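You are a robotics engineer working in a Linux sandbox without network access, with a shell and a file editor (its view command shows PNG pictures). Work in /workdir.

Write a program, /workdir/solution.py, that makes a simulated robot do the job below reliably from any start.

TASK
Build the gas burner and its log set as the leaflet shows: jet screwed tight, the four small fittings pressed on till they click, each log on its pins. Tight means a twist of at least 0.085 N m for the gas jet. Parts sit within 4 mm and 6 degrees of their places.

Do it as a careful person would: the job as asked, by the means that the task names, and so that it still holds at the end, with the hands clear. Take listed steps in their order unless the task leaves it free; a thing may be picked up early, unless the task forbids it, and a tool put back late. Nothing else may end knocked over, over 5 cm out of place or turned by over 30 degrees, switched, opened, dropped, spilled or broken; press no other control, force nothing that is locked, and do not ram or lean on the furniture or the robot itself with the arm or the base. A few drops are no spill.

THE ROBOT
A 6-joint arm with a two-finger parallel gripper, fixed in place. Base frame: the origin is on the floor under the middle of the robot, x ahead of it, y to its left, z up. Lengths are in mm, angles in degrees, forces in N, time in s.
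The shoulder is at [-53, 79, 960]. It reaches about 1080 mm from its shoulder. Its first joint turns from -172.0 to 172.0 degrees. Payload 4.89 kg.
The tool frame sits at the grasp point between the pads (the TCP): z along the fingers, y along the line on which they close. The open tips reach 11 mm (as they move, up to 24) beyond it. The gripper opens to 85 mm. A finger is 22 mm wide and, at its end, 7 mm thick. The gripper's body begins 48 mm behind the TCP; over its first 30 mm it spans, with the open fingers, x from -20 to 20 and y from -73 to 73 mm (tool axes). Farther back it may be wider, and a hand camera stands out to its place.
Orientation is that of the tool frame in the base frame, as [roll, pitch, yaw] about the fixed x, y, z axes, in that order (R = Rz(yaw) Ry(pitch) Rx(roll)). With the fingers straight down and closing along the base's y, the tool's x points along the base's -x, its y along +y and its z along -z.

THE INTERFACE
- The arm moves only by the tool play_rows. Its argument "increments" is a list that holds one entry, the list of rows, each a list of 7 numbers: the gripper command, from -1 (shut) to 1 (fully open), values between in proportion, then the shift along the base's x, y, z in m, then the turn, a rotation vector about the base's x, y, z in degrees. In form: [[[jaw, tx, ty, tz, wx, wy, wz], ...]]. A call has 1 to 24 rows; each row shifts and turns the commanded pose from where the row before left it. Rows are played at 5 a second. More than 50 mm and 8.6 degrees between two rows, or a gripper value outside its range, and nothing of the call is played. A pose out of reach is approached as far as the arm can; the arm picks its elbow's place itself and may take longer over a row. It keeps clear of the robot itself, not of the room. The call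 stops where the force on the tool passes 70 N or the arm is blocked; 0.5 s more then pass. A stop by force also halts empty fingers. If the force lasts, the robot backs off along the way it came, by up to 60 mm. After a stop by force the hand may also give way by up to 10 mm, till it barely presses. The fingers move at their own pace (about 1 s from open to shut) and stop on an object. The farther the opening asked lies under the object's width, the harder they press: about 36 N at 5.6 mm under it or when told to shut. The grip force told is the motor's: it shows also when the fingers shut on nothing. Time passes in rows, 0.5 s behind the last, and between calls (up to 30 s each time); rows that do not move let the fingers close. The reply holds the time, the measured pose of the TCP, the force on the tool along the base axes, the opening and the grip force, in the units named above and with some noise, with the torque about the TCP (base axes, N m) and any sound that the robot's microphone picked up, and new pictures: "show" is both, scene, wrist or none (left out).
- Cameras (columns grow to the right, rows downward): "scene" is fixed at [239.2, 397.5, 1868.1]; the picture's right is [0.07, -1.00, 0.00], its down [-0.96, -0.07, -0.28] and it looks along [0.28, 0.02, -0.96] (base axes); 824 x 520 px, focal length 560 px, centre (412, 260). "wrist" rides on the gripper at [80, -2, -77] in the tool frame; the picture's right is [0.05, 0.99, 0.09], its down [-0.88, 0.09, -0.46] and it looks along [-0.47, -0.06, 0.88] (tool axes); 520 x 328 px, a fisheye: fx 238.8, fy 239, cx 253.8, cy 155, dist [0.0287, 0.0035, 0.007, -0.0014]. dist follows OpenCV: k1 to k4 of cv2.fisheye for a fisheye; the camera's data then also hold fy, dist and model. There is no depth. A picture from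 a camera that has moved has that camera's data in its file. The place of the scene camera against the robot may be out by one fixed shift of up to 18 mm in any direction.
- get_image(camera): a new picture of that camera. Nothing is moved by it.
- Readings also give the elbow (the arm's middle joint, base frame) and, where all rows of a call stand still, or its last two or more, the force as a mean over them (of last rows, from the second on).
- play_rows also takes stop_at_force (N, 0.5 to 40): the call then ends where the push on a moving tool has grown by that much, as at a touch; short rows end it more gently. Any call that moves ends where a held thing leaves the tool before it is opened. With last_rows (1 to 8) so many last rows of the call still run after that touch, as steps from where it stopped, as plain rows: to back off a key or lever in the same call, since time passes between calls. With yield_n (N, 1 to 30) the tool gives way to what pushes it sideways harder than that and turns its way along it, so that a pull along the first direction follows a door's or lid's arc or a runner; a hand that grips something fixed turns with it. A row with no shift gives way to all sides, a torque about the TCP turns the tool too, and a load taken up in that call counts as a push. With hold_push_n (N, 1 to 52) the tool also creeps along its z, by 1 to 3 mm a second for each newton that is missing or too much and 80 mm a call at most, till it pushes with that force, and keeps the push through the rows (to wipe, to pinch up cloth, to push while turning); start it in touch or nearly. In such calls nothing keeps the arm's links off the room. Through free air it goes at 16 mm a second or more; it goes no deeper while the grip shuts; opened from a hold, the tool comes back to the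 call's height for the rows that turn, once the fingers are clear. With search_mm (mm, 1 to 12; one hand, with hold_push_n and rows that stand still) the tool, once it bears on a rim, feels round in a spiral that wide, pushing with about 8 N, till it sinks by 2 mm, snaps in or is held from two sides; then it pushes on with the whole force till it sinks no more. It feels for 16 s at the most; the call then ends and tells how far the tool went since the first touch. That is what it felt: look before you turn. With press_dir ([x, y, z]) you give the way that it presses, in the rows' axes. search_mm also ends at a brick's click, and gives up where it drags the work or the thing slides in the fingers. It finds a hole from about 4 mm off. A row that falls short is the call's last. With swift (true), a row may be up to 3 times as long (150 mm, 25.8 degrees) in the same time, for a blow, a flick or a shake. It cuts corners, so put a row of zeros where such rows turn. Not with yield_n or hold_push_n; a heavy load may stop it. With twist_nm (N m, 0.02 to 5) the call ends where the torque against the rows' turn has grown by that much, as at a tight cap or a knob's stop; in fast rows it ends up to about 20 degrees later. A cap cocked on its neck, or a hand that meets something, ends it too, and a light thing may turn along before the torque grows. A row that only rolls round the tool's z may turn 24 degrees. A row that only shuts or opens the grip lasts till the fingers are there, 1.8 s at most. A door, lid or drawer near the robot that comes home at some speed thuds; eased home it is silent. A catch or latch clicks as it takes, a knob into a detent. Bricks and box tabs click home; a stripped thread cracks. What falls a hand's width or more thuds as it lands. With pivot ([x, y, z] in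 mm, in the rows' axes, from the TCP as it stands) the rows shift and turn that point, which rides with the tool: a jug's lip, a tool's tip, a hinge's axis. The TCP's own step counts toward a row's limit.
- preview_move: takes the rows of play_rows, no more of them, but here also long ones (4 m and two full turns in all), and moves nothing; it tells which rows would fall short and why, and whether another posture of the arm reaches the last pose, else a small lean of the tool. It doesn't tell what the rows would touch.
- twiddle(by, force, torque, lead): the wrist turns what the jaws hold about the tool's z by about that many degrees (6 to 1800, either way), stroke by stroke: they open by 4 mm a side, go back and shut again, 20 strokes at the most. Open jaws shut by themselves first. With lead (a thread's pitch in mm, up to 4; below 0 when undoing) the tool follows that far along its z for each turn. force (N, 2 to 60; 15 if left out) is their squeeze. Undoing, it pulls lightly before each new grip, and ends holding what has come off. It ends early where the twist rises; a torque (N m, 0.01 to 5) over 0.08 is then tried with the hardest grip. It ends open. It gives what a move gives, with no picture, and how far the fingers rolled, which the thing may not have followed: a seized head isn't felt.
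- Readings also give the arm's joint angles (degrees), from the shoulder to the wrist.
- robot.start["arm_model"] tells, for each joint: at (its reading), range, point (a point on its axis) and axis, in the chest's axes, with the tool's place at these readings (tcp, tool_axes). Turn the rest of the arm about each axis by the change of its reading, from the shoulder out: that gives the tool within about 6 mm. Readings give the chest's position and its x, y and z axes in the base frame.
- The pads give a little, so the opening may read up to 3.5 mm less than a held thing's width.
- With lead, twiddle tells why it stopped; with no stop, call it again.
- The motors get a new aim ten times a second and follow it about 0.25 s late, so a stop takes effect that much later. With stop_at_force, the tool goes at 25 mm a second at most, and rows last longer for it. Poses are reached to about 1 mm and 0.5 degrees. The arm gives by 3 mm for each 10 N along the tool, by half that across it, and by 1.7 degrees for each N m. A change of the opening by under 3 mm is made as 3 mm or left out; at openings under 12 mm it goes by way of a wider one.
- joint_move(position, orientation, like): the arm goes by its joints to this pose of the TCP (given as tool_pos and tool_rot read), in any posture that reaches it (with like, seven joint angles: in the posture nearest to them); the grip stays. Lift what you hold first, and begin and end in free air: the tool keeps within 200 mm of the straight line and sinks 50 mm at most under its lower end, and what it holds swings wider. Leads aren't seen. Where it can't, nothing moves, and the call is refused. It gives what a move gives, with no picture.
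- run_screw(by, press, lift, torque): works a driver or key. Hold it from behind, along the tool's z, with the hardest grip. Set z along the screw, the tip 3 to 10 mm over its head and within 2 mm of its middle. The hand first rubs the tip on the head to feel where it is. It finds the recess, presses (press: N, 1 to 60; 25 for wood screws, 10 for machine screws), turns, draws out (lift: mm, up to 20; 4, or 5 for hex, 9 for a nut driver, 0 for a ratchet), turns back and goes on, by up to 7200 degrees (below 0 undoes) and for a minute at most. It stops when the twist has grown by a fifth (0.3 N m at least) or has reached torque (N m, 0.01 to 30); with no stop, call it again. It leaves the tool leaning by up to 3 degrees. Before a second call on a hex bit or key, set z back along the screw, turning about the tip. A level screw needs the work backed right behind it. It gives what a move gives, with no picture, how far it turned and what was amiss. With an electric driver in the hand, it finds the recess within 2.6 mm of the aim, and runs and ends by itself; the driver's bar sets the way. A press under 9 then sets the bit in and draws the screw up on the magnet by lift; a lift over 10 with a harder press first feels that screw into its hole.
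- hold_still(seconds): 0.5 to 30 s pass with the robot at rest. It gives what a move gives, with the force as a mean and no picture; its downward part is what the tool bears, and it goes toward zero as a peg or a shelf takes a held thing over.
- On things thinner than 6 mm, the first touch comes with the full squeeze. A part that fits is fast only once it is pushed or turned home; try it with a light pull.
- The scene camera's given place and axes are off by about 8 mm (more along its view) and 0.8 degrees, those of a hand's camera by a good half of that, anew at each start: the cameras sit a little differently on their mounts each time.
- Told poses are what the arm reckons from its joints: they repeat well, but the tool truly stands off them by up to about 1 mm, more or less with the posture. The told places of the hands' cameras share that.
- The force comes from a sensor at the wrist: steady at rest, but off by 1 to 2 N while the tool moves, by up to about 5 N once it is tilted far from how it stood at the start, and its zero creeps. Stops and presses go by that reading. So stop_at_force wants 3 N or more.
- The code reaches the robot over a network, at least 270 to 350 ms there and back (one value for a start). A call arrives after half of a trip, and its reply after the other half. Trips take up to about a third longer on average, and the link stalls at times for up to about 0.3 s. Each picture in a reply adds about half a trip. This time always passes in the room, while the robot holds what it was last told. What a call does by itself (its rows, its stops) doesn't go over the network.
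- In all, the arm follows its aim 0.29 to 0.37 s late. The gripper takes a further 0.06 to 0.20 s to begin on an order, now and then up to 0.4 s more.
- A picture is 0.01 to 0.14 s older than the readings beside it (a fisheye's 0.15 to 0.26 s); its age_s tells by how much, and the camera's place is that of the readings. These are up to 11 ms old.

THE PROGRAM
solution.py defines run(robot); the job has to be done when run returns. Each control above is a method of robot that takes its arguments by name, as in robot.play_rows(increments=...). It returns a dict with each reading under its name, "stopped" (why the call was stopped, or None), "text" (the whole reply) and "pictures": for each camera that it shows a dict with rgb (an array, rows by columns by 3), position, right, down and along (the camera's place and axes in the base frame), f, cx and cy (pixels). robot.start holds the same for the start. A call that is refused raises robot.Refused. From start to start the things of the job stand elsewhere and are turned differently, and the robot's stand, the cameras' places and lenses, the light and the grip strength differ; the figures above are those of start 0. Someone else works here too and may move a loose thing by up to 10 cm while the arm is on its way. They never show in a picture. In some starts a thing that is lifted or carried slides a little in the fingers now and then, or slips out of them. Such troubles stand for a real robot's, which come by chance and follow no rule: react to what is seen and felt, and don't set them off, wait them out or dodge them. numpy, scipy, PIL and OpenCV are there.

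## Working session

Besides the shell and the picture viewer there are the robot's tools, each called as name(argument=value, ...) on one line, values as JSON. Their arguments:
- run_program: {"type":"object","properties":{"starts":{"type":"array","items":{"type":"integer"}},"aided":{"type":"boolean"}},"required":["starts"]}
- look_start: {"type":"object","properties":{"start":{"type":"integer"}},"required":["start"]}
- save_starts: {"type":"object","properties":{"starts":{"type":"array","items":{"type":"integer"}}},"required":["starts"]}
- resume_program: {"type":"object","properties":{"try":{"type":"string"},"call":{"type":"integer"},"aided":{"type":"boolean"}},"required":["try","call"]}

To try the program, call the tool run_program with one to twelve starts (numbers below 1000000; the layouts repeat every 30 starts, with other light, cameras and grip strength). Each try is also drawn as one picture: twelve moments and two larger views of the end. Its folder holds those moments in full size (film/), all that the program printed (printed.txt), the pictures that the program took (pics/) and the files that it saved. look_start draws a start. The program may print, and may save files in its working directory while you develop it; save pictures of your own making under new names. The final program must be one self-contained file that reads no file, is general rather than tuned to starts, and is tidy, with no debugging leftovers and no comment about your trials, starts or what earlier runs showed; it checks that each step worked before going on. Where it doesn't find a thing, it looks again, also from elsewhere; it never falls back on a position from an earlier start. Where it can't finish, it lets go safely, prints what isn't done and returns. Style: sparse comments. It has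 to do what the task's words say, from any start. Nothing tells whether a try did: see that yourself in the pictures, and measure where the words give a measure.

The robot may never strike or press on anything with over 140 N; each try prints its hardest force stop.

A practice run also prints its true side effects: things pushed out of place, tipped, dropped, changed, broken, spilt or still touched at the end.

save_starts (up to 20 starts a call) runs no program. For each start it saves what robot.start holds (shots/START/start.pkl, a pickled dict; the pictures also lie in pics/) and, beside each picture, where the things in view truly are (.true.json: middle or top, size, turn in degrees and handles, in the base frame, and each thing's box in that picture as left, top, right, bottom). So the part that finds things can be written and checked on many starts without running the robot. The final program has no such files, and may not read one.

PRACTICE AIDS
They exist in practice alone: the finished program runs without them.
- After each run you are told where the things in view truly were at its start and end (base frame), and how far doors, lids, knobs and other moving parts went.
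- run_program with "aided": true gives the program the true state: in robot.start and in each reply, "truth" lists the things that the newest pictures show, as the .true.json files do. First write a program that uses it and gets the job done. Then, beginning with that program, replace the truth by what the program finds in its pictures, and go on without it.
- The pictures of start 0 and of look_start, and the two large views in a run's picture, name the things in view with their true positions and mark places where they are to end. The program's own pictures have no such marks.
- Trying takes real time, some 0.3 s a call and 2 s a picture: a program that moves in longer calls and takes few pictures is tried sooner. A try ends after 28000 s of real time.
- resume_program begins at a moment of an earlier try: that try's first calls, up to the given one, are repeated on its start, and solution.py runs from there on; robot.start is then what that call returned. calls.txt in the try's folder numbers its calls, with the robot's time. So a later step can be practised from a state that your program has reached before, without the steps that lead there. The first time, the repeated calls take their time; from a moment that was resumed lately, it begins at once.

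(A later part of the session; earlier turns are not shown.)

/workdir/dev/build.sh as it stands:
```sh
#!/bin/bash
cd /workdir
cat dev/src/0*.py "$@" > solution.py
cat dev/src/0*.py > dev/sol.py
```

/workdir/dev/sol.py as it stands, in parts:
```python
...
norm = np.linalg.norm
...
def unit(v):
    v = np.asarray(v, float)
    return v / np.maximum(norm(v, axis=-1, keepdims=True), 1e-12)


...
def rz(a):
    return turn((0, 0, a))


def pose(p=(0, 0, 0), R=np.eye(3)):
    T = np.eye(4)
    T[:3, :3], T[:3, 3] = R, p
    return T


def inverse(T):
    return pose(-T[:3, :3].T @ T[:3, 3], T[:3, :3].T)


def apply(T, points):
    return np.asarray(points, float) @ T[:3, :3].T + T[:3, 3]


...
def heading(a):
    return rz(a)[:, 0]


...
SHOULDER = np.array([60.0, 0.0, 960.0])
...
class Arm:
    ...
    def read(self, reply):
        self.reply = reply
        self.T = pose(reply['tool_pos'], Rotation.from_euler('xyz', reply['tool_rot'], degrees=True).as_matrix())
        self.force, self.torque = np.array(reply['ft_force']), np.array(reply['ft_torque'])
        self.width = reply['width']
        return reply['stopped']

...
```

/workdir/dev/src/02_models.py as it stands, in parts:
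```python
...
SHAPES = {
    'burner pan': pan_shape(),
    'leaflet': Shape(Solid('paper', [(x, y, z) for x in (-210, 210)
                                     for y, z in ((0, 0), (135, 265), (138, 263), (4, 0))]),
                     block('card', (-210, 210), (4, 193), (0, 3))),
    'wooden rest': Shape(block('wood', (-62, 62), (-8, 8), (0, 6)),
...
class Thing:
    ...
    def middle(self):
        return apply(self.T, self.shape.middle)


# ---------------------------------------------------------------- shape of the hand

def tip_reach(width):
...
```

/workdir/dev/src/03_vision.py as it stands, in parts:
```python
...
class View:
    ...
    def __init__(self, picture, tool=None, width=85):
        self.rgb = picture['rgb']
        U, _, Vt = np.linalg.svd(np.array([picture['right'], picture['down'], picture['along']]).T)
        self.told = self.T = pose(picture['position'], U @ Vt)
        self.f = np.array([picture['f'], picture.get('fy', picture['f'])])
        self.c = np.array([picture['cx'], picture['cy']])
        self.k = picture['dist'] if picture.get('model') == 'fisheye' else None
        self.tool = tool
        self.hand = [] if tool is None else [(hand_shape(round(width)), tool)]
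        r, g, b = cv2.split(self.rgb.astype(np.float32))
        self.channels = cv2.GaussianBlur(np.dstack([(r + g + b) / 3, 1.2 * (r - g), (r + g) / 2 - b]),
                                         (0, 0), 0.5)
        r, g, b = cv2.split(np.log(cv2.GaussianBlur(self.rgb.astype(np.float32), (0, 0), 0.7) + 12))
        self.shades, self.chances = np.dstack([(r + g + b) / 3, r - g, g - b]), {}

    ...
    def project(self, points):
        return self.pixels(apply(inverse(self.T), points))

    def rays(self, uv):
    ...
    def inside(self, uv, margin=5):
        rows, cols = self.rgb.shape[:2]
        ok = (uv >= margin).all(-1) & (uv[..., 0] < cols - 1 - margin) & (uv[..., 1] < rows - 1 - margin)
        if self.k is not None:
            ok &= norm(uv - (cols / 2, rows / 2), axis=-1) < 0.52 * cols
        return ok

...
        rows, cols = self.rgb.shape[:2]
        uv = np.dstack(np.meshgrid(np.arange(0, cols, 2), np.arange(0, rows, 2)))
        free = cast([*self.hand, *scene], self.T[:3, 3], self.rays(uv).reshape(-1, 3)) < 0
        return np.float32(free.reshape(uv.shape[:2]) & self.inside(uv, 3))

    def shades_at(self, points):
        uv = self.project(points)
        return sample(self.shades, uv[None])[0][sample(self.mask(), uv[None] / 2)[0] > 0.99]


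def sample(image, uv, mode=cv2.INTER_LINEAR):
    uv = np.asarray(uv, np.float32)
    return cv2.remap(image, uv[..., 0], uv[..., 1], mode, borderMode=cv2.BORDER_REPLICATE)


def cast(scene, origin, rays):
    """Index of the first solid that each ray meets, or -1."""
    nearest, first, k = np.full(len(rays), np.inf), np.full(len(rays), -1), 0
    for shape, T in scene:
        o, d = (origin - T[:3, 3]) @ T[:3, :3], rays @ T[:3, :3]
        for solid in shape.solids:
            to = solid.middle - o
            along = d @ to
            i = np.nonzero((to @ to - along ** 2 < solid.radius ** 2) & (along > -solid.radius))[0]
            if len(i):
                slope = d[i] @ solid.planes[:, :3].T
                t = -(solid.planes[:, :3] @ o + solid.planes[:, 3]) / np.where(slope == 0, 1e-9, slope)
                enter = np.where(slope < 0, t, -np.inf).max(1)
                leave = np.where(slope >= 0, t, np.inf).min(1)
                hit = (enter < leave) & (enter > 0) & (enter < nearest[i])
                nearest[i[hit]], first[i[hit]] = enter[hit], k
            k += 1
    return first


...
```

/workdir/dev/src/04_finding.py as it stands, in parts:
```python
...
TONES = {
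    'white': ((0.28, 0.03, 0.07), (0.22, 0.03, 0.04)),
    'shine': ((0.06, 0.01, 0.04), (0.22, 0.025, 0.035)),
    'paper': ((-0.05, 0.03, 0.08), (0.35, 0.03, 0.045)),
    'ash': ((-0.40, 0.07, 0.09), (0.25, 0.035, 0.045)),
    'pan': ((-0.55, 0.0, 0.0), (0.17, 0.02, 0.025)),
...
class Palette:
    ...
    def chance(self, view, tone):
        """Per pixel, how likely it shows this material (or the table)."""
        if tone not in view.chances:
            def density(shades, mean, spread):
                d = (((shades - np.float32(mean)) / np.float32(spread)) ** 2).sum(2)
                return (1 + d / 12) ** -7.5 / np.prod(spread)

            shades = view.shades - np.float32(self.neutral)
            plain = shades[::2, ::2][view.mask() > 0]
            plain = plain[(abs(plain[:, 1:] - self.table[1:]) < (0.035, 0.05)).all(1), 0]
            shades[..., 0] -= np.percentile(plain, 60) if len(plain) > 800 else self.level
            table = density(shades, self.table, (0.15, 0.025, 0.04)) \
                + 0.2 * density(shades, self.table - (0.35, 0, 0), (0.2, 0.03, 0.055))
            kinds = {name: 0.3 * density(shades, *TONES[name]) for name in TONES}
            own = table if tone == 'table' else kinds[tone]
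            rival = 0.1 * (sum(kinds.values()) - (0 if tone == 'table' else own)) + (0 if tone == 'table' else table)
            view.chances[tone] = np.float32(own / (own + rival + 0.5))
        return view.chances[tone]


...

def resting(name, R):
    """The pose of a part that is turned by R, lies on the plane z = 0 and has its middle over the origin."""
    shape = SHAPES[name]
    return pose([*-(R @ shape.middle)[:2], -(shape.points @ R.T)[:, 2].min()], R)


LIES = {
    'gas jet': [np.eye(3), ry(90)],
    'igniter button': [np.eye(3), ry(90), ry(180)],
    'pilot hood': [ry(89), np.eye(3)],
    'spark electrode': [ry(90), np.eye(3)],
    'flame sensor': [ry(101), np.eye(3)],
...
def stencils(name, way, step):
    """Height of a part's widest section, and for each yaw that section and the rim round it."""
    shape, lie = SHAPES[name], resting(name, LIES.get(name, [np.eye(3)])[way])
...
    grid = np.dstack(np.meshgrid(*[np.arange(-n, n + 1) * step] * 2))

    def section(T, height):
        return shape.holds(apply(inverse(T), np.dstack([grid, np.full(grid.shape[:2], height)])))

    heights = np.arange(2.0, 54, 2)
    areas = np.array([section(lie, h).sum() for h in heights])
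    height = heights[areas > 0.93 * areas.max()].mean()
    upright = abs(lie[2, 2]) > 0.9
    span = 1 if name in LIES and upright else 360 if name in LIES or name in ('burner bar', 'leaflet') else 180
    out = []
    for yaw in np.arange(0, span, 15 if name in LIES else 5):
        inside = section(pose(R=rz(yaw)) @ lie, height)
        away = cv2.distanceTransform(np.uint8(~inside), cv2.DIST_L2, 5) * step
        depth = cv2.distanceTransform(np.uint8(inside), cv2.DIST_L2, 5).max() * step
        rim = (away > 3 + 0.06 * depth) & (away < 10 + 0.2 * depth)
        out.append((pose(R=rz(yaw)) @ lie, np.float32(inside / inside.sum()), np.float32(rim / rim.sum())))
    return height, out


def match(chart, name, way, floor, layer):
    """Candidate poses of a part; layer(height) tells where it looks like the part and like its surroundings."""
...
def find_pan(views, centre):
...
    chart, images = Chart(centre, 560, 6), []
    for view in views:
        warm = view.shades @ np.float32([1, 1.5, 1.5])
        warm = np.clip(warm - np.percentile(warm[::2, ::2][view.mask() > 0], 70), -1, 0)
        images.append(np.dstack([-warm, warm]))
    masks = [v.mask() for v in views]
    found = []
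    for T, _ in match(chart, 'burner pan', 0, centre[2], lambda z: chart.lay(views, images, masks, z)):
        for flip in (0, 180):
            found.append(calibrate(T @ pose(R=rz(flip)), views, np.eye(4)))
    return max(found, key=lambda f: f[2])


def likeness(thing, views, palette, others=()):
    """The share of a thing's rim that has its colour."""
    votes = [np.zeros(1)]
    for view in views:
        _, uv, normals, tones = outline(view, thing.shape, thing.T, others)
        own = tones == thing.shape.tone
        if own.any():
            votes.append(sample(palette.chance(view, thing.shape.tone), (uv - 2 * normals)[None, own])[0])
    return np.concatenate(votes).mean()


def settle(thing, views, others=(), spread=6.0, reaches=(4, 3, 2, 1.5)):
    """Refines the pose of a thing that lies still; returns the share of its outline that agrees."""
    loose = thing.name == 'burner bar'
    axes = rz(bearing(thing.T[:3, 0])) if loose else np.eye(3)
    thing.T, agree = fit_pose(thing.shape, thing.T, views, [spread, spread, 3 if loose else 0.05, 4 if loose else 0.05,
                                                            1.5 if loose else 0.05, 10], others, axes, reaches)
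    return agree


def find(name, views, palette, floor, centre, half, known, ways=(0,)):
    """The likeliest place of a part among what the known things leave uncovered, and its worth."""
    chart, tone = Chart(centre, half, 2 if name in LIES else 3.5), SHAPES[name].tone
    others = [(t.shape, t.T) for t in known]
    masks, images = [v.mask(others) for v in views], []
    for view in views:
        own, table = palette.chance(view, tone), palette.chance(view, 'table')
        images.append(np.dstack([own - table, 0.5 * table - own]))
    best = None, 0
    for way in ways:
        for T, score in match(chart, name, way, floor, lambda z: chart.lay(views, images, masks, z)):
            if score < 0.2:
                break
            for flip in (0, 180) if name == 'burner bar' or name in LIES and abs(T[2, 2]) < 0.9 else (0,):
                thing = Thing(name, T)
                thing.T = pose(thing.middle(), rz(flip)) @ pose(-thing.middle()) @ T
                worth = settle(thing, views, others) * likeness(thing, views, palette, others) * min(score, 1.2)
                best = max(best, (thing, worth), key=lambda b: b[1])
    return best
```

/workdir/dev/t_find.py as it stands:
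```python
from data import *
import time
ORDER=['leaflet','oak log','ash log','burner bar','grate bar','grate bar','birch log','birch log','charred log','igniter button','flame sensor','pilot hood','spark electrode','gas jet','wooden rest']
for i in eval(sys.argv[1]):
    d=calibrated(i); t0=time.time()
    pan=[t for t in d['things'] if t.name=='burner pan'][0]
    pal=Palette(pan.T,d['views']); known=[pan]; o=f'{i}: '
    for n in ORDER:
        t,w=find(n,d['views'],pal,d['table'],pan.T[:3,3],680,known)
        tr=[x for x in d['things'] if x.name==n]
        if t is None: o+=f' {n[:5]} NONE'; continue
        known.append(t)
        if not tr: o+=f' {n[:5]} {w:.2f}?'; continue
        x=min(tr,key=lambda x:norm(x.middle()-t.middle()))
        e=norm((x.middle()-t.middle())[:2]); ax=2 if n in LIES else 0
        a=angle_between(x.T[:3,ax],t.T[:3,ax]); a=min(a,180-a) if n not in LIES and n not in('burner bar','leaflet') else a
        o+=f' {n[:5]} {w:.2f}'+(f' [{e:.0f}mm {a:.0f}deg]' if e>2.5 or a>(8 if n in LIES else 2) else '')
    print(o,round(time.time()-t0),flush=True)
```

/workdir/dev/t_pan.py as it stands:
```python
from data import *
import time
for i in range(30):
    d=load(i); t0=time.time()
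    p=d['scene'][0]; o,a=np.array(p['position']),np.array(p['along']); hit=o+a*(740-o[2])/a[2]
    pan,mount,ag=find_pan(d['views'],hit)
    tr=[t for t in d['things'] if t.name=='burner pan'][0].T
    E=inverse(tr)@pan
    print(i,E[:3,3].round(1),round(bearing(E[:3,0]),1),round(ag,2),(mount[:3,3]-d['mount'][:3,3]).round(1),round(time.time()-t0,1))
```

View /workdir/dev/v.png

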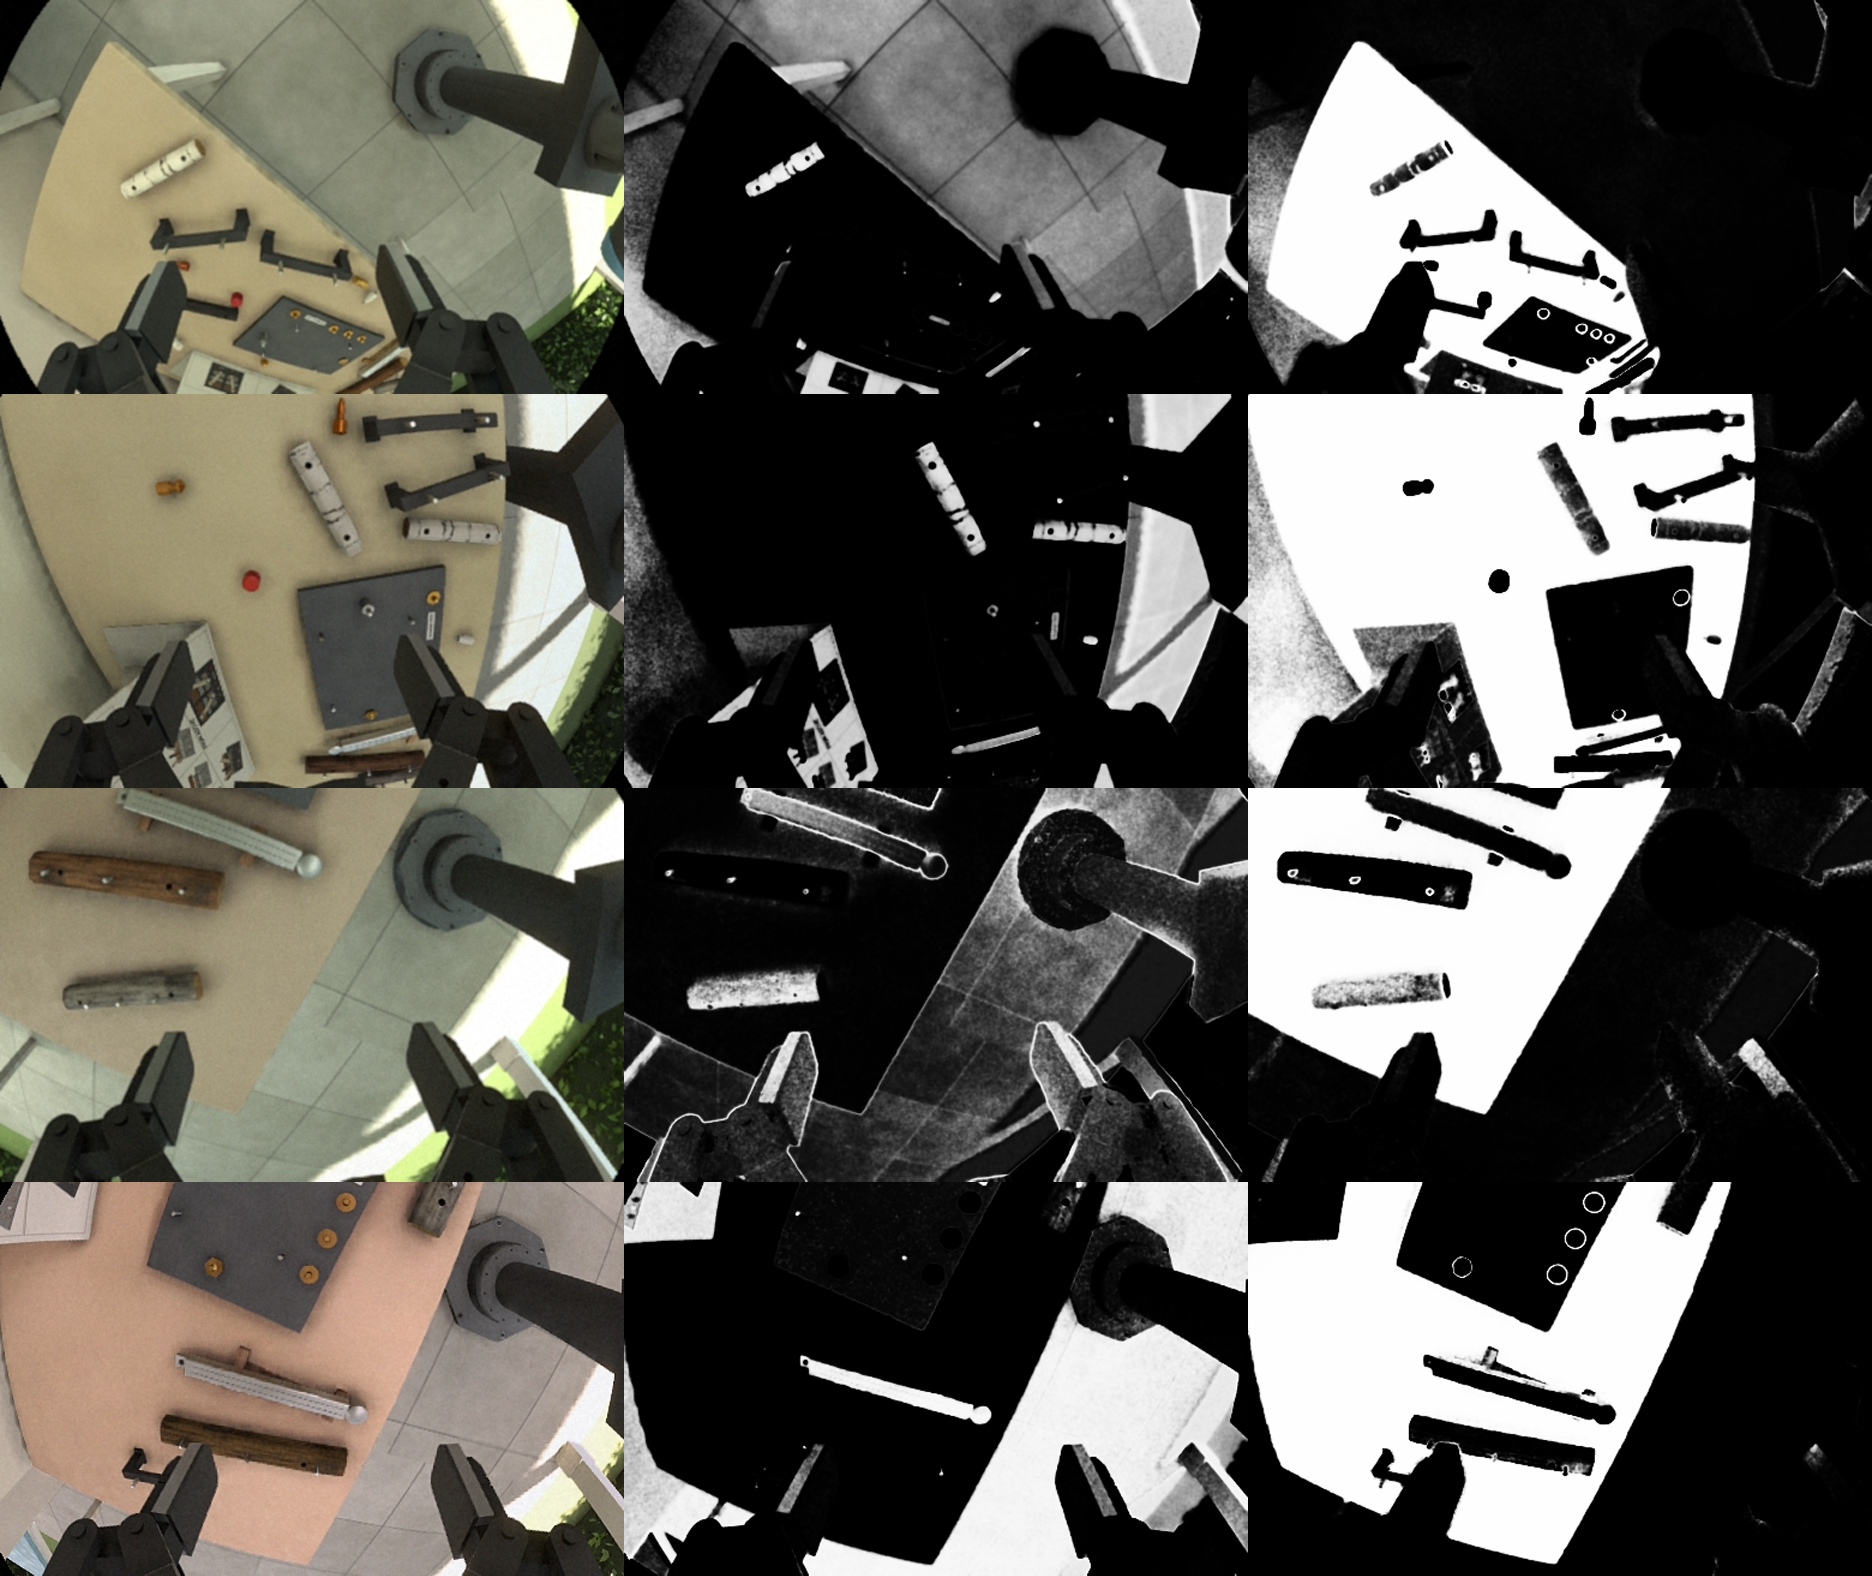

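```bash
cd /workdir && python3 - <<'EOF'
p='/workdir/dev/src/03_vision.py'; s=open(p).read()
a=s.index("    def mask(self"); b=s.index("    def shades_at")
s=s[:a]+'''    def mask(self, scene=()):
        """One where neither the hand nor the scene is in the picture, at half size."""
        if not self.covers:
            rows, cols = self.rgb.shape[:2]
            uv = np.dstack(np.meshgrid(np.arange(0, cols, 2), np.arange(0, rows, 2)))
            self.covers = {'frame': self.inside(uv, 3), 'rays': self.rays(uv).reshape(-1, 3) @ self.T[:3, :3]}
        free = self.covers['frame'].copy()
        for shape, T in (*self.hand, *scene):
            key = shape, T.tobytes()
            if key not in self.covers:
                self.covers[key] = cast([(shape, inverse(self.T) @ T)], np.zeros(3), self.covers['rays']) < 0
            free &= self.covers[key].reshape(free.shape)
        return np.float32(free)

'''+s[b:]
s=s.replace("self.shades, self.chances = np.dstack([(r + g + b) / 3, r - g, g - b]), {}","self.shades = np.dstack([(r + g + b) / 3, r - g, g - b])\n        self.chances, self.covers = {}, {}")
s=s.replace("""        o, d = (origin - T[:3, 3]) @ T[:3, :3], rays @ T[:3, :3]
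        for solid in shape.solids:
            to = solid.middle - o
            along = d @ to
            i = np.nonzero((to @ to - along ** 2 < solid.radius ** 2) & (along > -solid.radius))[0]
            if len(i):
                slope = d[i] @ solid.planes[:, :3].T
""","""        o = (origin - T[:3, 3]) @ T[:3, :3]
        near = np.nonzero(passes(rays, apply(T, shape.middle) - origin, shape.radius))[0]
        d = rays[near] @ T[:3, :3]
        for solid in shape.solids:
            close = passes(d, solid.middle - o, solid.radius)
            if close.any():
                i, slope = near[close], d[close] @ solid.planes[:, :3].T
""")
s=s.replace('''def cast(scene''','''def passes(rays, centre, radius):
    along = rays @ centre
    return (centre @ centre - along ** 2 < radius ** 2) & (along > -radius)


def cast(scene''')
open(p,'w').write(s)

p='/workdir/dev/src/04_finding.py'; s=open(p).read()
a=s.index("        if tone not in view.chances:"); b=s.index("def resting(")
s=s[:a]+'''        if not view.chances:
            shades = view.shades - np.float32(self.neutral)
            plain = shades[::2, ::2][view.mask() > 0]
            plain = plain[(abs(plain[:, 1:] - self.table[1:]) < (0.035, 0.05)).all(1), 0]
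            shades[..., 0] -= np.percentile(plain, 60) if len(plain) > 800 else self.level

            def density(mean, spread):
                d = ((shades - np.float32(mean)) / np.float32(spread)) ** 2 @ np.ones(3, np.float32)
                return (1 + d / 12) ** -7.5 / np.float32(np.prod(spread))

            table = density(self.table, (0.15, 0.02, 0.032)) \\
                + 0.1 * density(self.table - (0.35, 0, 0), (0.2, 0.028, 0.05))
            kinds = {name: 0.3 * density(*TONES[name]) for name in TONES}
            kit = sum(kinds.values())
            view.chances = {name: np.float16(own / (0.9 * own + 0.1 * kit + table + 0.5)) for name, own in kinds.items()}
            view.chances['table'] = np.float16(table / (table + kit + 0.5))
        return np.float32(view.chances[tone])


class Chart:
    """A level grid over a convex area, onto which pictures are laid."""

    def __init__(self, area, step, margin=0):
        low, high = area.min(0) - margin, area.max(0) + margin + step
        self.xy = np.dstack(np.meshgrid(np.arange(low[0], high[0], step), np.arange(low[1], high[1], step)))
        self.within = cv2.fillConvexPoly(np.zeros(self.xy.shape[:2], np.uint8), np.int32((area - low) / step), 1) > 0
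        self.step = step

    def lay(self, views, images, masks, height):
        """The mean of the images on the plane at this height; zero where none sees it."""
        rows, cols = self.within.shape
        coarse = np.dstack(np.meshgrid(np.arange(-2.5, cols + 6, 4), np.arange(-2.5, rows + 6, 4)))
        points = np.dstack([self.xy[0, 0] + coarse * self.step, np.full(coarse.shape[:2], height)])
        total, weights = 0, 0.02
        for view, image, mask in zip(views, images, masks):
            found = np.dstack([view.project(points), unit(points - view.T[:3, 3])[..., 2] ** 4])
            found = cv2.resize(np.float32(found), None, fx=4, fy=4)[4:4 + rows, 4:4 + cols]
            weight = sample(mask, found[..., :2] / 2) * found[..., 2]
            total = total + np.atleast_3d(sample(image, found[..., :2])) * weight[..., None]
            weights = weights + weight
        return total / weights[..., None]

    def peaks(self, score, count, apart):
        score = np.where(self.within, score, -9)
        for _ in range(count):
            at = np.unravel_index(score.argmax(), score.shape)
            yield at, score[at]
            score[norm(self.xy - self.xy[at], axis=2) < apart] = -9


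def disc(centre, radius):
    return np.array([centre[:2] + radius * heading(a)[:2] for a in range(0, 360, 30)])


'''+s[b:]
s=s.replace("Chart(centre, 560, 6), []","Chart(disc(centre, 450), 6, 150), []")
s=s.replace("name in ('burner bar', 'leaflet') else 180","name == 'burner bar' else 180")
a=s.index("def likeness("); b=s.index("def settle(")
s=s[:a]+'''class Table:
    """Where the table top is, and where it is bare."""

    def __init__(self, pan, views, palette):
        self.height, self.chart = pan[2, 3], Chart(disc(pan[:3, 3], 950), 5)
        bare = self.chart.lay(views, [palette.chance(v, 'table') for v in views], [v.mask() for v in views], self.height)
        solid = cv2.morphologyEx(np.uint8(bare[..., 0] > 0.7), cv2.MORPH_OPEN, np.ones((5, 5)))
        _, labels, stats, _ = cv2.connectedComponentsWithStats(cv2.dilate(solid, np.ones((9, 9))))
        top = (labels == 1 + stats[1:, 4].argmax()) & (solid > 0)
        self.area = cv2.convexHull(np.float32(self.chart.xy[top]))[:, 0]

    def inset(self, point):
        return cv2.pointPolygonTest(self.area, (float(point[0]), float(point[1])), True)


def find_leaflet(pan, views, palette, table):
    """The leaflet, from the large patch that it hides of the table top."""
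    chart = Chart(table.area, 5, 60)
    images = [1 - 2 * palette.chance(v, 'table') for v in views]
    hidden = chart.lay(views, images, [v.mask([(pan.shape, pan.T)]) for v in views], table.height)[..., 0]
    hidden, found = hidden * chart.within, []
    for T, _ in match(chart, 'leaflet', 0, table.height, lambda z: np.dstack([hidden, -hidden])):
        thing = Thing('leaflet', T)
        if T[:3, 1] @ (thing.middle() - SHOULDER) < 0:
            thing.spin(180)
        found.append((thing, settle(thing, views, (), 20, (9, 6, 4, 3, 2, 1.5))))
    return max(found, key=lambda f: f[1])


'''+s[b:]
a=s.index("def find(name")
s=s[:a]+'''def find(name, views, palette, floor, area, known, ways=(0,)):
    """The likeliest place of a part among what the known things leave uncovered, and its worth."""
    shape, others = SHAPES[name], [(t.shape, t.T) for t in known]
    chart = Chart(area, 2 if name in LIES else 3.5, shape.radius)
    masks, images = [v.mask(others) for v in views], []
    for view in views:
        own, table = palette.chance(view, shape.tone), palette.chance(view, 'table')
        images.append(np.dstack([own - table, 0.5 * table - own]))
    best = None, 0
    for way in ways:
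        for T, score in match(chart, name, way, floor, lambda z: chart.lay(views, images, masks, z)):
            if score < max(0.2, best[1]):
                break
            for flip in (0, 180) if name == 'burner bar' or name in LIES and abs(T[2, 2]) < 0.9 else (0,):
                thing = Thing(name, T)
                thing.spin(flip)
                worth = score * settle(thing, views, others, 6, (4, 3, 2, 1.5) if name in LIES else (7, 5, 3, 2, 1.5))
                best = max(best, (thing, worth), key=lambda b: b[1])
    return best


'''
open(p,'w').write(s)
p='/workdir/dev/src/02_models.py'; s=open(p).read()
s=s.replace("""        return apply(self.T, self.shape.middle)
""","""        return apply(self.T, self.shape.middle)

    def spin(self, angle):
        self.T = pose(self.middle(), rz(angle)) @ pose(-self.middle()) @ self.T
""")
open(p,'w').write(s)
p='/workdir/dev/t_find.py'; s=open(p).read()
s=s.replace("""        t,w=find(n,d['views'],pal,d['table'],pan.T[:3,3],680,known)
""","""        t,w=find(n,d['views'],pal,d['table'],table.area,known) if n!='leaflet' else find_leaflet(pan,d['views'],pal,table)
""").replace("known=[pan];","known=[pan]; table=Table(pan.T,d['views'],pal);").replace("o=f'{i}: '","o=f'{i}: {np.round(cv2.minAreaRect(table.area)[1])}'")
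open(p,'w').write(s)
EOF
dev/build.sh; python3 dev/t_find.py "range(0,15)" > dev/a.out & python3 dev/t_find.py "range(15,30)" > dev/b.out; wait; cat dev/a.out dev/b.out
```

```text
0: [ 728. 1295.] leafl 0.69 [4mm 0deg] oak l 0.76 ash l 0.95 burne 0.75 grate 1.11 grate 1.06 birch 0.98 birch 0.86 charr 1.26 ignit 1.22 flame 1.17 pilot 1.18 spark 0.89 gas j 1.14 woode 0.46 15
1: [ 699. 1292.] leafl 0.61? oak l 0.91 ash l 0.66 burne 0.68 grate 1.02 grate 1.00 birch 0.86 birch 0.40 [2mm 3deg] charr 1.12 ignit 1.07 flame 1.15 pilot 1.19 spark 0.97 gas j 0.92 woode 0.52 12
2: [1295.  721.] leafl 0.89 [3mm 0deg] oak l 0.93 ash l 0.92 burne 0.67 grate 0.93 grate 0.89 birch 1.06 birch 1.00 charr 1.22 ignit 1.09 flame 1.00 pilot 1.02 spark 1.07 gas j 1.25 woode 0.53 13
3: [ 722. 1298.] leafl 0.71? oak l 0.93 ash l 0.88 burne 0.93 grate 0.69 grate 0.68 birch 1.02 birch 0.76 charr 1.21 ignit 1.13 flame 1.14 pilot 1.09 spark 1.09 gas j 1.22 woode 1.05? 13
4: [ 725. 1298.] leafl 0.41? oak l 0.93 ash l 0.65 burne 0.78 grate 0.90 grate 0.87 birch 1.00 birch 0.84 charr 1.09 ignit 0.97 flame 1.07 pilot 0.83 spark 0.98 gas j 1.11 woode 0.07 [4mm 3deg] 11
5: [1296.  721.] leafl 0.82 [3mm 1deg] oak l 1.03 ash l 0.77 burne 0.71 [0mm 2deg] grate 0.99 grate 0.86 birch 0.73 birch 0.70 charr 1.34 ignit 1.23 flame 1.16 pilot 1.20 spark 0.81 gas j 1.05 woode 0.59 13
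6: [ 718. 1294.] leafl 0.94? oak l 0.96 ash l 0.61 burne 0.78 grate 1.00 grate 0.99 birch 0.92 birch 0.71 charr 1.22 ignit 1.12 flame 1.19 pilot 1.06 spark 0.82 gas j 0.97 woode 0.24 12
7: [ 725. 1292.] leafl 0.89? oak l 0.90 ash l 0.93 burne 0.57 [15mm 180deg] grate 1.12 grate 0.97 birch 0.91 birch 0.84 charr 1.23 ignit 1.08 flame 1.14 pilot 1.13 spark 1.14 gas j 1.04 woode 0.17 11
8: [ 719. 1295.] leafl 0.73 [4mm 0deg] oak l 0.91 ash l 0.84 burne 0.61 grate 1.05 grate 1.04 birch 0.88 birch 0.82 charr 1.13 ignit 1.04 flame 1.29 pilot 1.02 spark 0.85 gas j 1.20 woode 0.26 12
9: [1296.  717.] leafl 0.78 oak l 1.09 ash l 1.01 burne 0.71 grate 1.09 grate 0.71 birch 0.97 birch 0.95 charr 1.24 ignit 1.27 flame 0.97 [0mm 55deg] pilot 1.26 spark 1.03 gas j 1.02 woode 0.62 14
10: [ 720. 1300.] leafl 0.45? oak l 0.97 ash l 0.68 burne 0.77 grate 0.96 grate 0.97 birch 1.02 birch 0.69 charr 1.24 ignit 1.19 flame 1.24 pilot 1.00 spark 0.80 gas j 0.95 woode 0.19 [4mm 0deg] 12
11: [ 721. 1297.] leafl 0.88 [4mm 0deg] oak l 0.94 ash l 0.97 burne 0.58 [15mm 179deg] grate 1.10 grate 0.99 birch 0.94 birch 0.78 charr 1.20 ignit 1.12 flame 1.30 pilot 1.06 spark 0.99 gas j 1.10 woode 0.40 10
12: [ 719. 1292.] leafl 0.87? oak l 0.96 ash l 0.68 burne 0.69 grate 0.95 grate 0.93 birch 0.94 birch 0.77 charr 1.13 ignit 1.20 flame 1.14 pilot 0.90 spark 0.95 gas j 0.99 woode 0.53 [3mm 1deg] 13
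13: [ 722. 1298.] leafl 0.84 [4mm 0deg] oak l 0.98 ash l 0.94 burne 0.81 grate 1.03 grate 0.99 birch 0.92 birch 0.89 charr 1.23 ignit 1.26 flame 1.24 pilot 1.22 spark 0.88 gas j 1.12 woode NONE 13
14: [ 726. 1295.] leafl 0.72? oak l 0.89 ash l 0.97 burne 0.73 grate 1.01 grate 1.00 birch 1.03 birch 1.00 charr 1.25 ignit 1.11 flame 1.09 pilot 1.05 spark 0.99 gas j 1.00 woode 0.88 13
15: [1297.  715.] leafl 0.82? oak l 0.67 ash l 0.61 burne 0.74 grate 1.06 grate 1.06 birch 0.90 birch 0.75 charr 1.28 ignit 1.19 flame 1.15 pilot 1.00 spark 0.93 gas j 1.13 woode 0.32 13
16: [ 719. 1292.] leafl 0.83? oak l 0.90 ash l 0.89 burne 0.82 grate 0.98 grate 1.02 birch 0.94 birch 0.82 charr 1.22 ignit 1.17 flame 1.14 pilot 0.97 spark 0.77 gas j 1.17 woode 0.16 [10mm 8deg] 13
17: [ 721. 1294.] leafl 0.84 [4mm 0deg] oak l 0.97 ash l 0.94 burne 0.69 grate 1.09 grate 1.02 birch 0.96 birch 0.57 [9mm 0deg] charr 1.32 ignit 1.12 flame 1.16 pilot 1.18 spark 0.85 gas j 1.03 woode 0.27 14
18: [ 726. 1296.] leafl 0.55? oak l 0.98 ash l 1.09 burne 0.79 grate 1.01 grate 0.93 birch 0.94 birch 0.83 charr 1.18 ignit 1.08 flame 1.25 pilot 1.10 spark 0.90 gas j 1.31 woode 0.22 [4mm 0deg] 12
19: [ 724. 1295.] leafl 0.89? oak l 1.04 ash l 0.87 burne 0.71 grate 1.01 grate 0.87 birch 1.02 birch 0.83 charr 1.21 ignit 1.16 flame 1.16 pilot 0.97 spark 0.97 gas j 1.10 woode 0.56 [3mm 1deg] 13
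20: [ 712. 1296.] leafl 0.88? oak l 0.90 ash l 0.93 burne 0.69 grate 0.99 grate 0.98 birch 0.98 birch 0.80 charr 1.20 ignit 0.91 flame 0.93 pilot 1.17 spark 0.84 gas j 1.21 woode 0.15 13
21: [ 730. 1297.] leafl 0.52? oak l 1.04 ash l 0.86 burne 0.64 [15mm 178deg] grate 1.15 grate 1.10 birch 0.85 birch 0.61 [13mm 0deg] charr 1.33 ignit 1.09 flame 1.14 pilot 1.09 spark 0.98 gas j 1.25 woode 0.67 13
22: [ 719. 1294.] leafl 0.85 [4mm 0deg] oak l 0.95 ash l 0.86 burne 0.83 grate 0.97 grate 0.90 birch 1.03 birch 0.86 charr 1.30 ignit 0.97 flame 1.12 pilot 0.68 [3mm 174deg] spark 0.96 gas j 0.87 woode 0.23 12
23: [ 726. 1299.] leafl 0.85? oak l 1.12 ash l 1.19 burne 0.75 grate 0.96 grate 0.88 birch 1.00 birch 0.92 charr 1.28 ignit 0.99 flame 1.10 pilot 1.25 spark 0.87 gas j 0.96 woode 0.57 13
24: [ 725. 1297.] leafl 0.78? oak l 0.83 ash l 1.07 burne 0.68 grate 1.08 grate 1.08 birch 0.88 birch 0.77 charr 1.17 ignit 0.82 flame 0.94 pilot 1.22 spark 1.00 gas j 0.93 woode 0.24 13
25: [ 713. 1296.] leafl 0.66? oak l 1.15 ash l 0.60 burne 0.62 [19mm 180deg] grate 0.99 grate 0.96 birch 0.83 birch 0.69 charr 1.20 ignit 1.21 flame 0.81 pilot 1.14 spark 0.77 gas j 0.93 woode 0.59 13
26: [ 676. 1297.] leafl 0.98? oak l 1.06 ash l 0.94 burne 0.67 [17mm 178deg] grate 0.88 grate 0.89 birch 0.95 birch 0.91 charr 1.05 ignit 1.19 flame 1.04 pilot 1.27 spark 0.93 gas j 0.89 woode 0.45 11
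27: [ 734. 1297.] leafl 0.89? oak l 0.68 ash l 0.75 burne 0.76 grate 0.90 grate 0.89 birch 0.86 birch 0.70 charr 1.23 ignit 1.07 flame 1.00 pilot 1.20 spark 0.67 [1mm 9deg] gas j 1.09 woode 0.38 12
28: [ 726. 1296.] leafl 0.90? oak l 0.86 ash l 0.57 burne 0.86 grate 0.95 grate 0.93 birch 0.92 birch 0.82 charr 1.27 ignit 1.03 flame 1.11 pilot 1.02 spark 1.08 gas j 1.22 woode 0.92 [4mm 0deg] 13
29: [ 717. 1292.] leafl 0.89 [4mm 0deg] oak l 0.85 ash l 0.75 burne 0.79 grate 1.04 grate 1.04 birch 0.89 birch 0.73 charr 1.26 ignit 1.26 flame 1.26 pilot 0.54 spark 0.85 gas j 1.23 woode 0.28 13
```

```bash
cd /workdir && python3 - <<'EOF'
p='/workdir/dev/src/04_finding.py'; s=open(p).read()
s=s.replace("heights = np.arange(2.0, 54, 2)","heights = np.arange(1.0, 54, 2)").replace("areas > 0.93 * areas.max()","areas > 0.98 * areas.max()")
open(p,'w').write(s)
EOF
dev/build.sh; python3 dev/t_find.py "(7,11,21,17)" > dev/a.out & python3 dev/t_find.py "(25,26,22,1)" > dev/b.out; wait; cat dev/a.out dev/b.out; python3 dev/t_pan.py | awk '{print $1,$(NF-5),$(NF-4)}' | tr '\n' ';'; cat dev/src/04_finding.py
```

```text
7: [ 725. 1292.] leafl 0.89? oak l 0.91 ash l 0.93 burne 0.69 grate 1.12 grate 0.98 birch 0.91 birch 0.85 charr 1.23 ignit 1.07 flame 1.15 pilot 1.13 spark 1.14 gas j 1.04 woode 0.17 13
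11: [ 721. 1297.] leafl 0.88 [4mm 0deg] oak l 0.95 ash l 0.97 burne 0.73 grate 1.10 grate 0.99 birch 0.96 birch 0.77 charr 1.20 ignit 1.11 flame 1.28 pilot 1.06 spark 0.99 gas j 1.10 woode 0.42 10
21: [ 730. 1297.] leafl 0.52? oak l 1.04 ash l 0.86 burne 0.76 grate 1.16 grate 1.09 birch 0.96 birch 0.86 charr 1.33 ignit 1.09 flame 1.13 pilot 1.09 spark 0.98 gas j 1.25 woode 0.66 14
17: [ 721. 1294.] leafl 0.84 [4mm 0deg] oak l 0.99 ash l 0.94 burne 0.69 grate 1.08 grate 1.01 birch 0.95 birch 0.58 [9mm 0deg] charr 1.32 ignit 1.14 flame 1.14 pilot 1.18 spark 0.85 gas j 1.02 woode 0.27 14
25: [ 713. 1296.] leafl 0.66? oak l 1.15 ash l 0.60 burne 0.70 grate 0.99 grate 0.96 birch 0.83 birch 0.69 charr 1.20 ignit 1.20 flame 0.83 pilot 1.14 spark 0.77 gas j 0.94 woode 0.61 14
26: [ 676. 1297.] leafl 0.98? oak l 1.07 ash l 0.94 burne 0.84 grate 0.88 grate 0.91 birch 0.96 birch 0.90 charr 1.05 ignit 1.19 flame 1.03 pilot 1.27 spark 0.93 gas j 0.89 woode 0.46 11
22: [ 719. 1294.] leafl 0.85 [4mm 0deg] oak l 0.96 ash l 0.86 burne 0.83 grate 0.97 grate 0.91 birch 1.03 birch 0.85 charr 1.30 ignit 0.97 flame 1.09 pilot 0.68 [3mm 174deg] spark 0.96 gas j 0.87 woode 0.23 13
1: [ 699. 1292.] leafl 0.61? oak l 0.92 ash l 0.66 burne 0.66 grate 1.01 grate 1.01 birch 0.86 birch 0.40 [3mm 3deg] charr 1.12 ignit 1.07 flame 1.13 pilot 1.19 spark 0.97 gas j 0.92 woode 0.52 13
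0 -0.5 0.84;1 0.3 0.88;2 0.7 0.87;3 0.91 [;4 [ 1.1;5 -0.3 0.81;6 [ 0.9;7 0.87 [;8 0.7 0.84;9 -0.2 0.84;10 -0.0 0.88;11 0.5 0.89;12 0.8 0.87;13 0.2 0.88;14 0.85 [;15 [ -0.2;16 0.4 0.89;17 0.91 [;18 0.2 0.91;19 1.0 0.89;20 0.0 0.88;21 0.2 0.88;22 0.83 [;23 0.9 [-2.3;24 0.9 [-2.;25 0.89 [;26 -0.2 0.82;27 -0.2 0.89;28 0.8 0.88;29 0.9 [-1.2;# ---------------------------------------------------------------- finding things

# Mean and spread of log brightness against the table, and of log red/green and green/blue against the pan.
TONES = {
    'white': ((0.28, 0.03, 0.07), (0.22, 0.03, 0.04)),
    'shine': ((0.06, 0.01, 0.04), (0.22, 0.025, 0.035)),
    'paper': ((-0.05, 0.03, 0.08), (0.35, 0.03, 0.045)),
    'ash': ((-0.40, 0.07, 0.09), (0.25, 0.035, 0.045)),
    'pan': ((-0.55, 0.0, 0.0), (0.17, 0.02, 0.025)),
    'iron': ((-1.0, 0.04, 0.05), (0.22, 0.04, 0.06)),
    'oak': ((-0.79, 0.27, 0.30), (0.24, 0.05, 0.10)),
    'wood': ((-0.15, 0.23, 0.30), (0.22, 0.05, 0.11)),
    'brass': ((-0.50, 0.26, 0.72), (0.36, 0.08, 0.22)),
    'copper': ((-0.59, 0.55, 0.57), (0.34, 0.12, 0.22)),
    'red': ((-0.59, 0.96, 0.09), (0.25, 0.16, 0.20)),
}


class Palette:
    """Tells the kit's materials from the table, in the light and colour cast of this camera."""

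    def __init__(self, pan, views):
        around = np.stack(np.meshgrid(np.arange(-190, 191, 5.0), np.arange(-140, 141, 5.0), [DECK]), -1)
        beyond = np.maximum(abs(around[..., 0]) - 155, abs(around[..., 1]) - 107)
        deck, table = [np.median(np.vstack([v.shades_at(apply(pan, around[zone])) for v in views]), axis=0)
                       for zone in (beyond < -10, beyond > 20)]
        self.neutral, self.table = deck * (0, 1, 1), (table - deck) * (0, 1, 1)
        self.level = table[0]

    def chance(self, view, tone):
        """Per pixel, how likely it shows this material (or the table)."""
        if not view.chances:
            shades = view.shades - np.float32(self.neutral)
            plain = shades[::2, ::2][view.mask() > 0]
            plain = plain[(abs(plain[:, 1:] - self.table[1:]) < (0.035, 0.05)).all(1), 0]
            shades[..., 0] -= np.percentile(plain, 60) if len(plain) > 800 else self.level

            def density(mean, spread):
                d = ((shades - np.float32(mean)) / np.float32(spread)) ** 2 @ np.ones(3, np.float32)
                return (1 + d / 12) ** -7.5 / np.float32(np.prod(spread))

            table = density(self.table, (0.15, 0.02, 0.032)) \
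                + 0.1 * density(self.table - (0.35, 0, 0), (0.2, 0.028, 0.05))
            kinds = {name: 0.3 * density(*TONES[name]) for name in TONES}
            kit = sum(kinds.values())
            view.chances = {name: np.float16(own / (0.9 * own + 0.1 * kit + table + 0.5)) for name, own in kinds.items()}
            view.chances['table'] = np.float16(table / (table + kit + 0.5))
        return np.float32(view.chances[tone])


class Chart:
    """A level grid over a convex area, onto which pictures are laid."""

    def __init__(self, area, step, margin=0):
        low, high = area.min(0) - margin, area.max(0) + margin + step
        self.xy = np.dstack(np.meshgrid(np.arange(low[0], high[0], step), np.arange(low[1], high[1], step)))
        self.within = cv2.fillConvexPoly(np.zeros(self.xy.shape[:2], np.uint8), np.int32((area - low) / step), 1) > 0
        self.step = step

    def lay(self, views, images, masks, height):
        """The mean of the images on the plane at this height; zero where none sees it."""
        rows, cols = self.within.shape
        coarse = np.dstack(np.meshgrid(np.arange(-2.5, cols + 6, 4), np.arange(-2.5, rows + 6, 4)))
        points = np.dstack([self.xy[0, 0] + coarse * self.step, np.full(coarse.shape[:2], height)])
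        total, weights = 0, 0.02
        for view, image, mask in zip(views, images, masks):
            found = np.dstack([view.project(points), unit(points - view.T[:3, 3])[..., 2] ** 4])
            found = cv2.resize(np.float32(found), None, fx=4, fy=4)[4:4 + rows, 4:4 + cols]
            weight = sample(mask, found[..., :2] / 2) * found[..., 2]
            total = total + np.atleast_3d(sample(image, found[..., :2])) * weight[..., None]
            weights = weights + weight
        return total / weights[..., None]

    def peaks(self, score, count, apart):
        score = np.where(self.within, score, -9)
        for _ in range(count):
            at = np.unravel_index(score.argmax(), score.shape)
            yield at, score[at]
            score[norm(self.xy - self.xy[at], axis=2) < apart] = -9


def disc(centre, radius):
    return np.array([centre[:2] + radius * heading(a)[:2] for a in range(0, 360, 30)])


def resting(name, R):
    """The pose of a part that is turned by R, lies on the plane z = 0 and has its middle over the origin."""
    shape = SHAPES[name]
    return pose([*-(R @ shape.middle)[:2], -(shape.points @ R.T)[:, 2].min()], R)


LIES = {
    'gas jet': [np.eye(3), ry(90)],
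    'igniter button': [np.eye(3), ry(90), ry(180)],
    'pilot hood': [ry(89), np.eye(3)],
    'spark electrode': [ry(90), np.eye(3)],
    'flame sensor': [ry(101), np.eye(3)],
}


@lru_cache(None)
def stencils(name, way, step):
    """Height of a part's widest section, and for each yaw that section and the rim round it."""
    shape, lie = SHAPES[name], resting(name, LIES.get(name, [np.eye(3)])[way])
    n = int((norm(apply(lie, shape.points)[:, :2], axis=1).max() * 1.12 + 12) / step)
    grid = np.dstack(np.meshgrid(*[np.arange(-n, n + 1) * step] * 2))

    def section(T, height):
        return shape.holds(apply(inverse(T), np.dstack([grid, np.full(grid.shape[:2], height)])))

    heights = np.arange(1.0, 54, 2)
    areas = np.array([section(lie, h).sum() for h in heights])
    height = heights[areas > 0.98 * areas.max()].mean()
    upright = abs(lie[2, 2]) > 0.9
    span = 1 if name in LIES and upright else 360 if name in LIES or name == 'burner bar' else 180
    out = []
    for yaw in np.arange(0, span, 15 if name in LIES else 5):
        inside = section(pose(R=rz(yaw)) @ lie, height)
        away = cv2.distanceTransform(np.uint8(~inside), cv2.DIST_L2, 5) * step
        depth = cv2.distanceTransform(np.uint8(inside), cv2.DIST_L2, 5).max() * step
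        rim = (away > 3 + 0.06 * depth) & (away < 10 + 0.2 * depth)
        out.append((pose(R=rz(yaw)) @ lie, np.float32(inside / inside.sum()), np.float32(rim / rim.sum())))
    return height, out


def match(chart, name, way, floor, layer):
    """Candidate poses of a part; layer(height) tells where it looks like the part and like its surroundings."""
    height, turns = stencils(name, way, chart.step)
    like, unlike = cv2.split(layer(floor + height))
    best, which = np.full(like.shape, -9, np.float32), np.zeros(like.shape, int)
    for k, (_, inside, rim) in enumerate(turns):
        score = cv2.filter2D(like, -1, inside, borderType=0) + cv2.filter2D(unlike, -1, rim, borderType=0)
        which[score > best] = k
        best = np.maximum(best, score)
    for at, score in chart.peaks(best, 3, max(12, 0.3 * SHAPES[name].radius)):
        yield shifted(turns[which[at]][0], [*chart.xy[at], floor]), score


def find_pan(views, centre):
    """The pan's pose and the camera's error, from a dark grey oblong on a light, warm ground."""
    chart, images = Chart(disc(centre, 450), 6, 150), []
    for view in views:
        warm = view.shades @ np.float32([1, 1.5, 1.5])
        warm = np.clip(warm - np.percentile(warm[::2, ::2][view.mask() > 0], 70), -1, 0)
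        images.append(np.dstack([-warm, warm]))
    masks = [v.mask() for v in views]
    found = []
    for T, _ in match(chart, 'burner pan', 0, centre[2], lambda z: chart.lay(views, images, masks, z)):
        for flip in (0, 180):
            found.append(calibrate(T @ pose(R=rz(flip)), views, np.eye(4)))
    return max(found, key=lambda f: f[2])


class Table:
    """Where the table top is, and where it is bare."""

    def __init__(self, pan, views, palette):
        self.height, self.chart = pan[2, 3], Chart(disc(pan[:3, 3], 950), 5)
        bare = self.chart.lay(views, [palette.chance(v, 'table') for v in views], [v.mask() for v in views], self.height)
        solid = cv2.morphologyEx(np.uint8(bare[..., 0] > 0.7), cv2.MORPH_OPEN, np.ones((5, 5)))
        _, labels, stats, _ = cv2.connectedComponentsWithStats(cv2.dilate(solid, np.ones((9, 9))))
        top = (labels == 1 + stats[1:, 4].argmax()) & (solid > 0)
        self.area = cv2.convexHull(np.float32(self.chart.xy[top]))[:, 0]

    def inset(self, point):
        return cv2.pointPolygonTest(self.area, (float(point[0]), float(point[1])), True)


def find_leaflet(pan, views, palette, table):
    """The leaflet, from the large patch that it hides of the table top."""
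    chart = Chart(table.area, 5, 60)
    images = [1 - 2 * palette.chance(v, 'table') for v in views]
    hidden = chart.lay(views, images, [v.mask([(pan.shape, pan.T)]) for v in views], table.height)[..., 0]
    hidden, found = hidden * chart.within, []
    for T, _ in match(chart, 'leaflet', 0, table.height, lambda z: np.dstack([hidden, -hidden])):
        thing = Thing('leaflet', T)
        if T[:3, 1] @ (thing.middle() - SHOULDER) < 0:
            thing.spin(180)
        found.append((thing, settle(thing, views, (), 20, (9, 6, 4, 3, 2, 1.5))))
    return max(found, key=lambda f: f[1])


def settle(thing, views, others=(), spread=6.0, reaches=(4, 3, 2, 1.5)):
    """Refines the pose of a thing that lies still; returns the share of its outline that agrees."""
    loose = thing.name == 'burner bar'
    axes = rz(bearing(thing.T[:3, 0])) if loose else np.eye(3)
    thing.T, agree = fit_pose(thing.shape, thing.T, views, [spread, spread, 3 if loose else 0.05, 4 if loose else 0.05,
                                                            1.5 if loose else 0.05, 10], others, axes, reaches)
    return agree


def find(name, views, palette, floor, area, known, ways=(0,)):
    """The likeliest place of a part among what the known things leave uncovered, and its worth."""
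    shape, others = SHAPES[name], [(t.shape, t.T) for t in known]
    chart = Chart(area, 2 if name in LIES else 3.5, shape.radius)
    masks, images = [v.mask(others) for v in views], []
    for view in views:
        own, table = palette.chance(view, shape.tone), palette.chance(view, 'table')
        images.append(np.dstack([own - table, 0.5 * table - own]))
    best = None, 0
    for way in ways:
        for T, score in match(chart, name, way, floor, lambda z: chart.lay(views, images, masks, z)):
            if score < max(0.2, best[1]):
                break
            for flip in (0, 180) if name == 'burner bar' or name in LIES and abs(T[2, 2]) < 0.9 else (0,):
                thing = Thing(name, T)
                thing.spin(flip)
                worth = score * settle(thing, views, others, 6, (4, 3, 2, 1.5) if name in LIES else (7, 5, 3, 2, 1.5))
                best = max(best, (thing, worth), key=lambda b: b[1])
    return best
```

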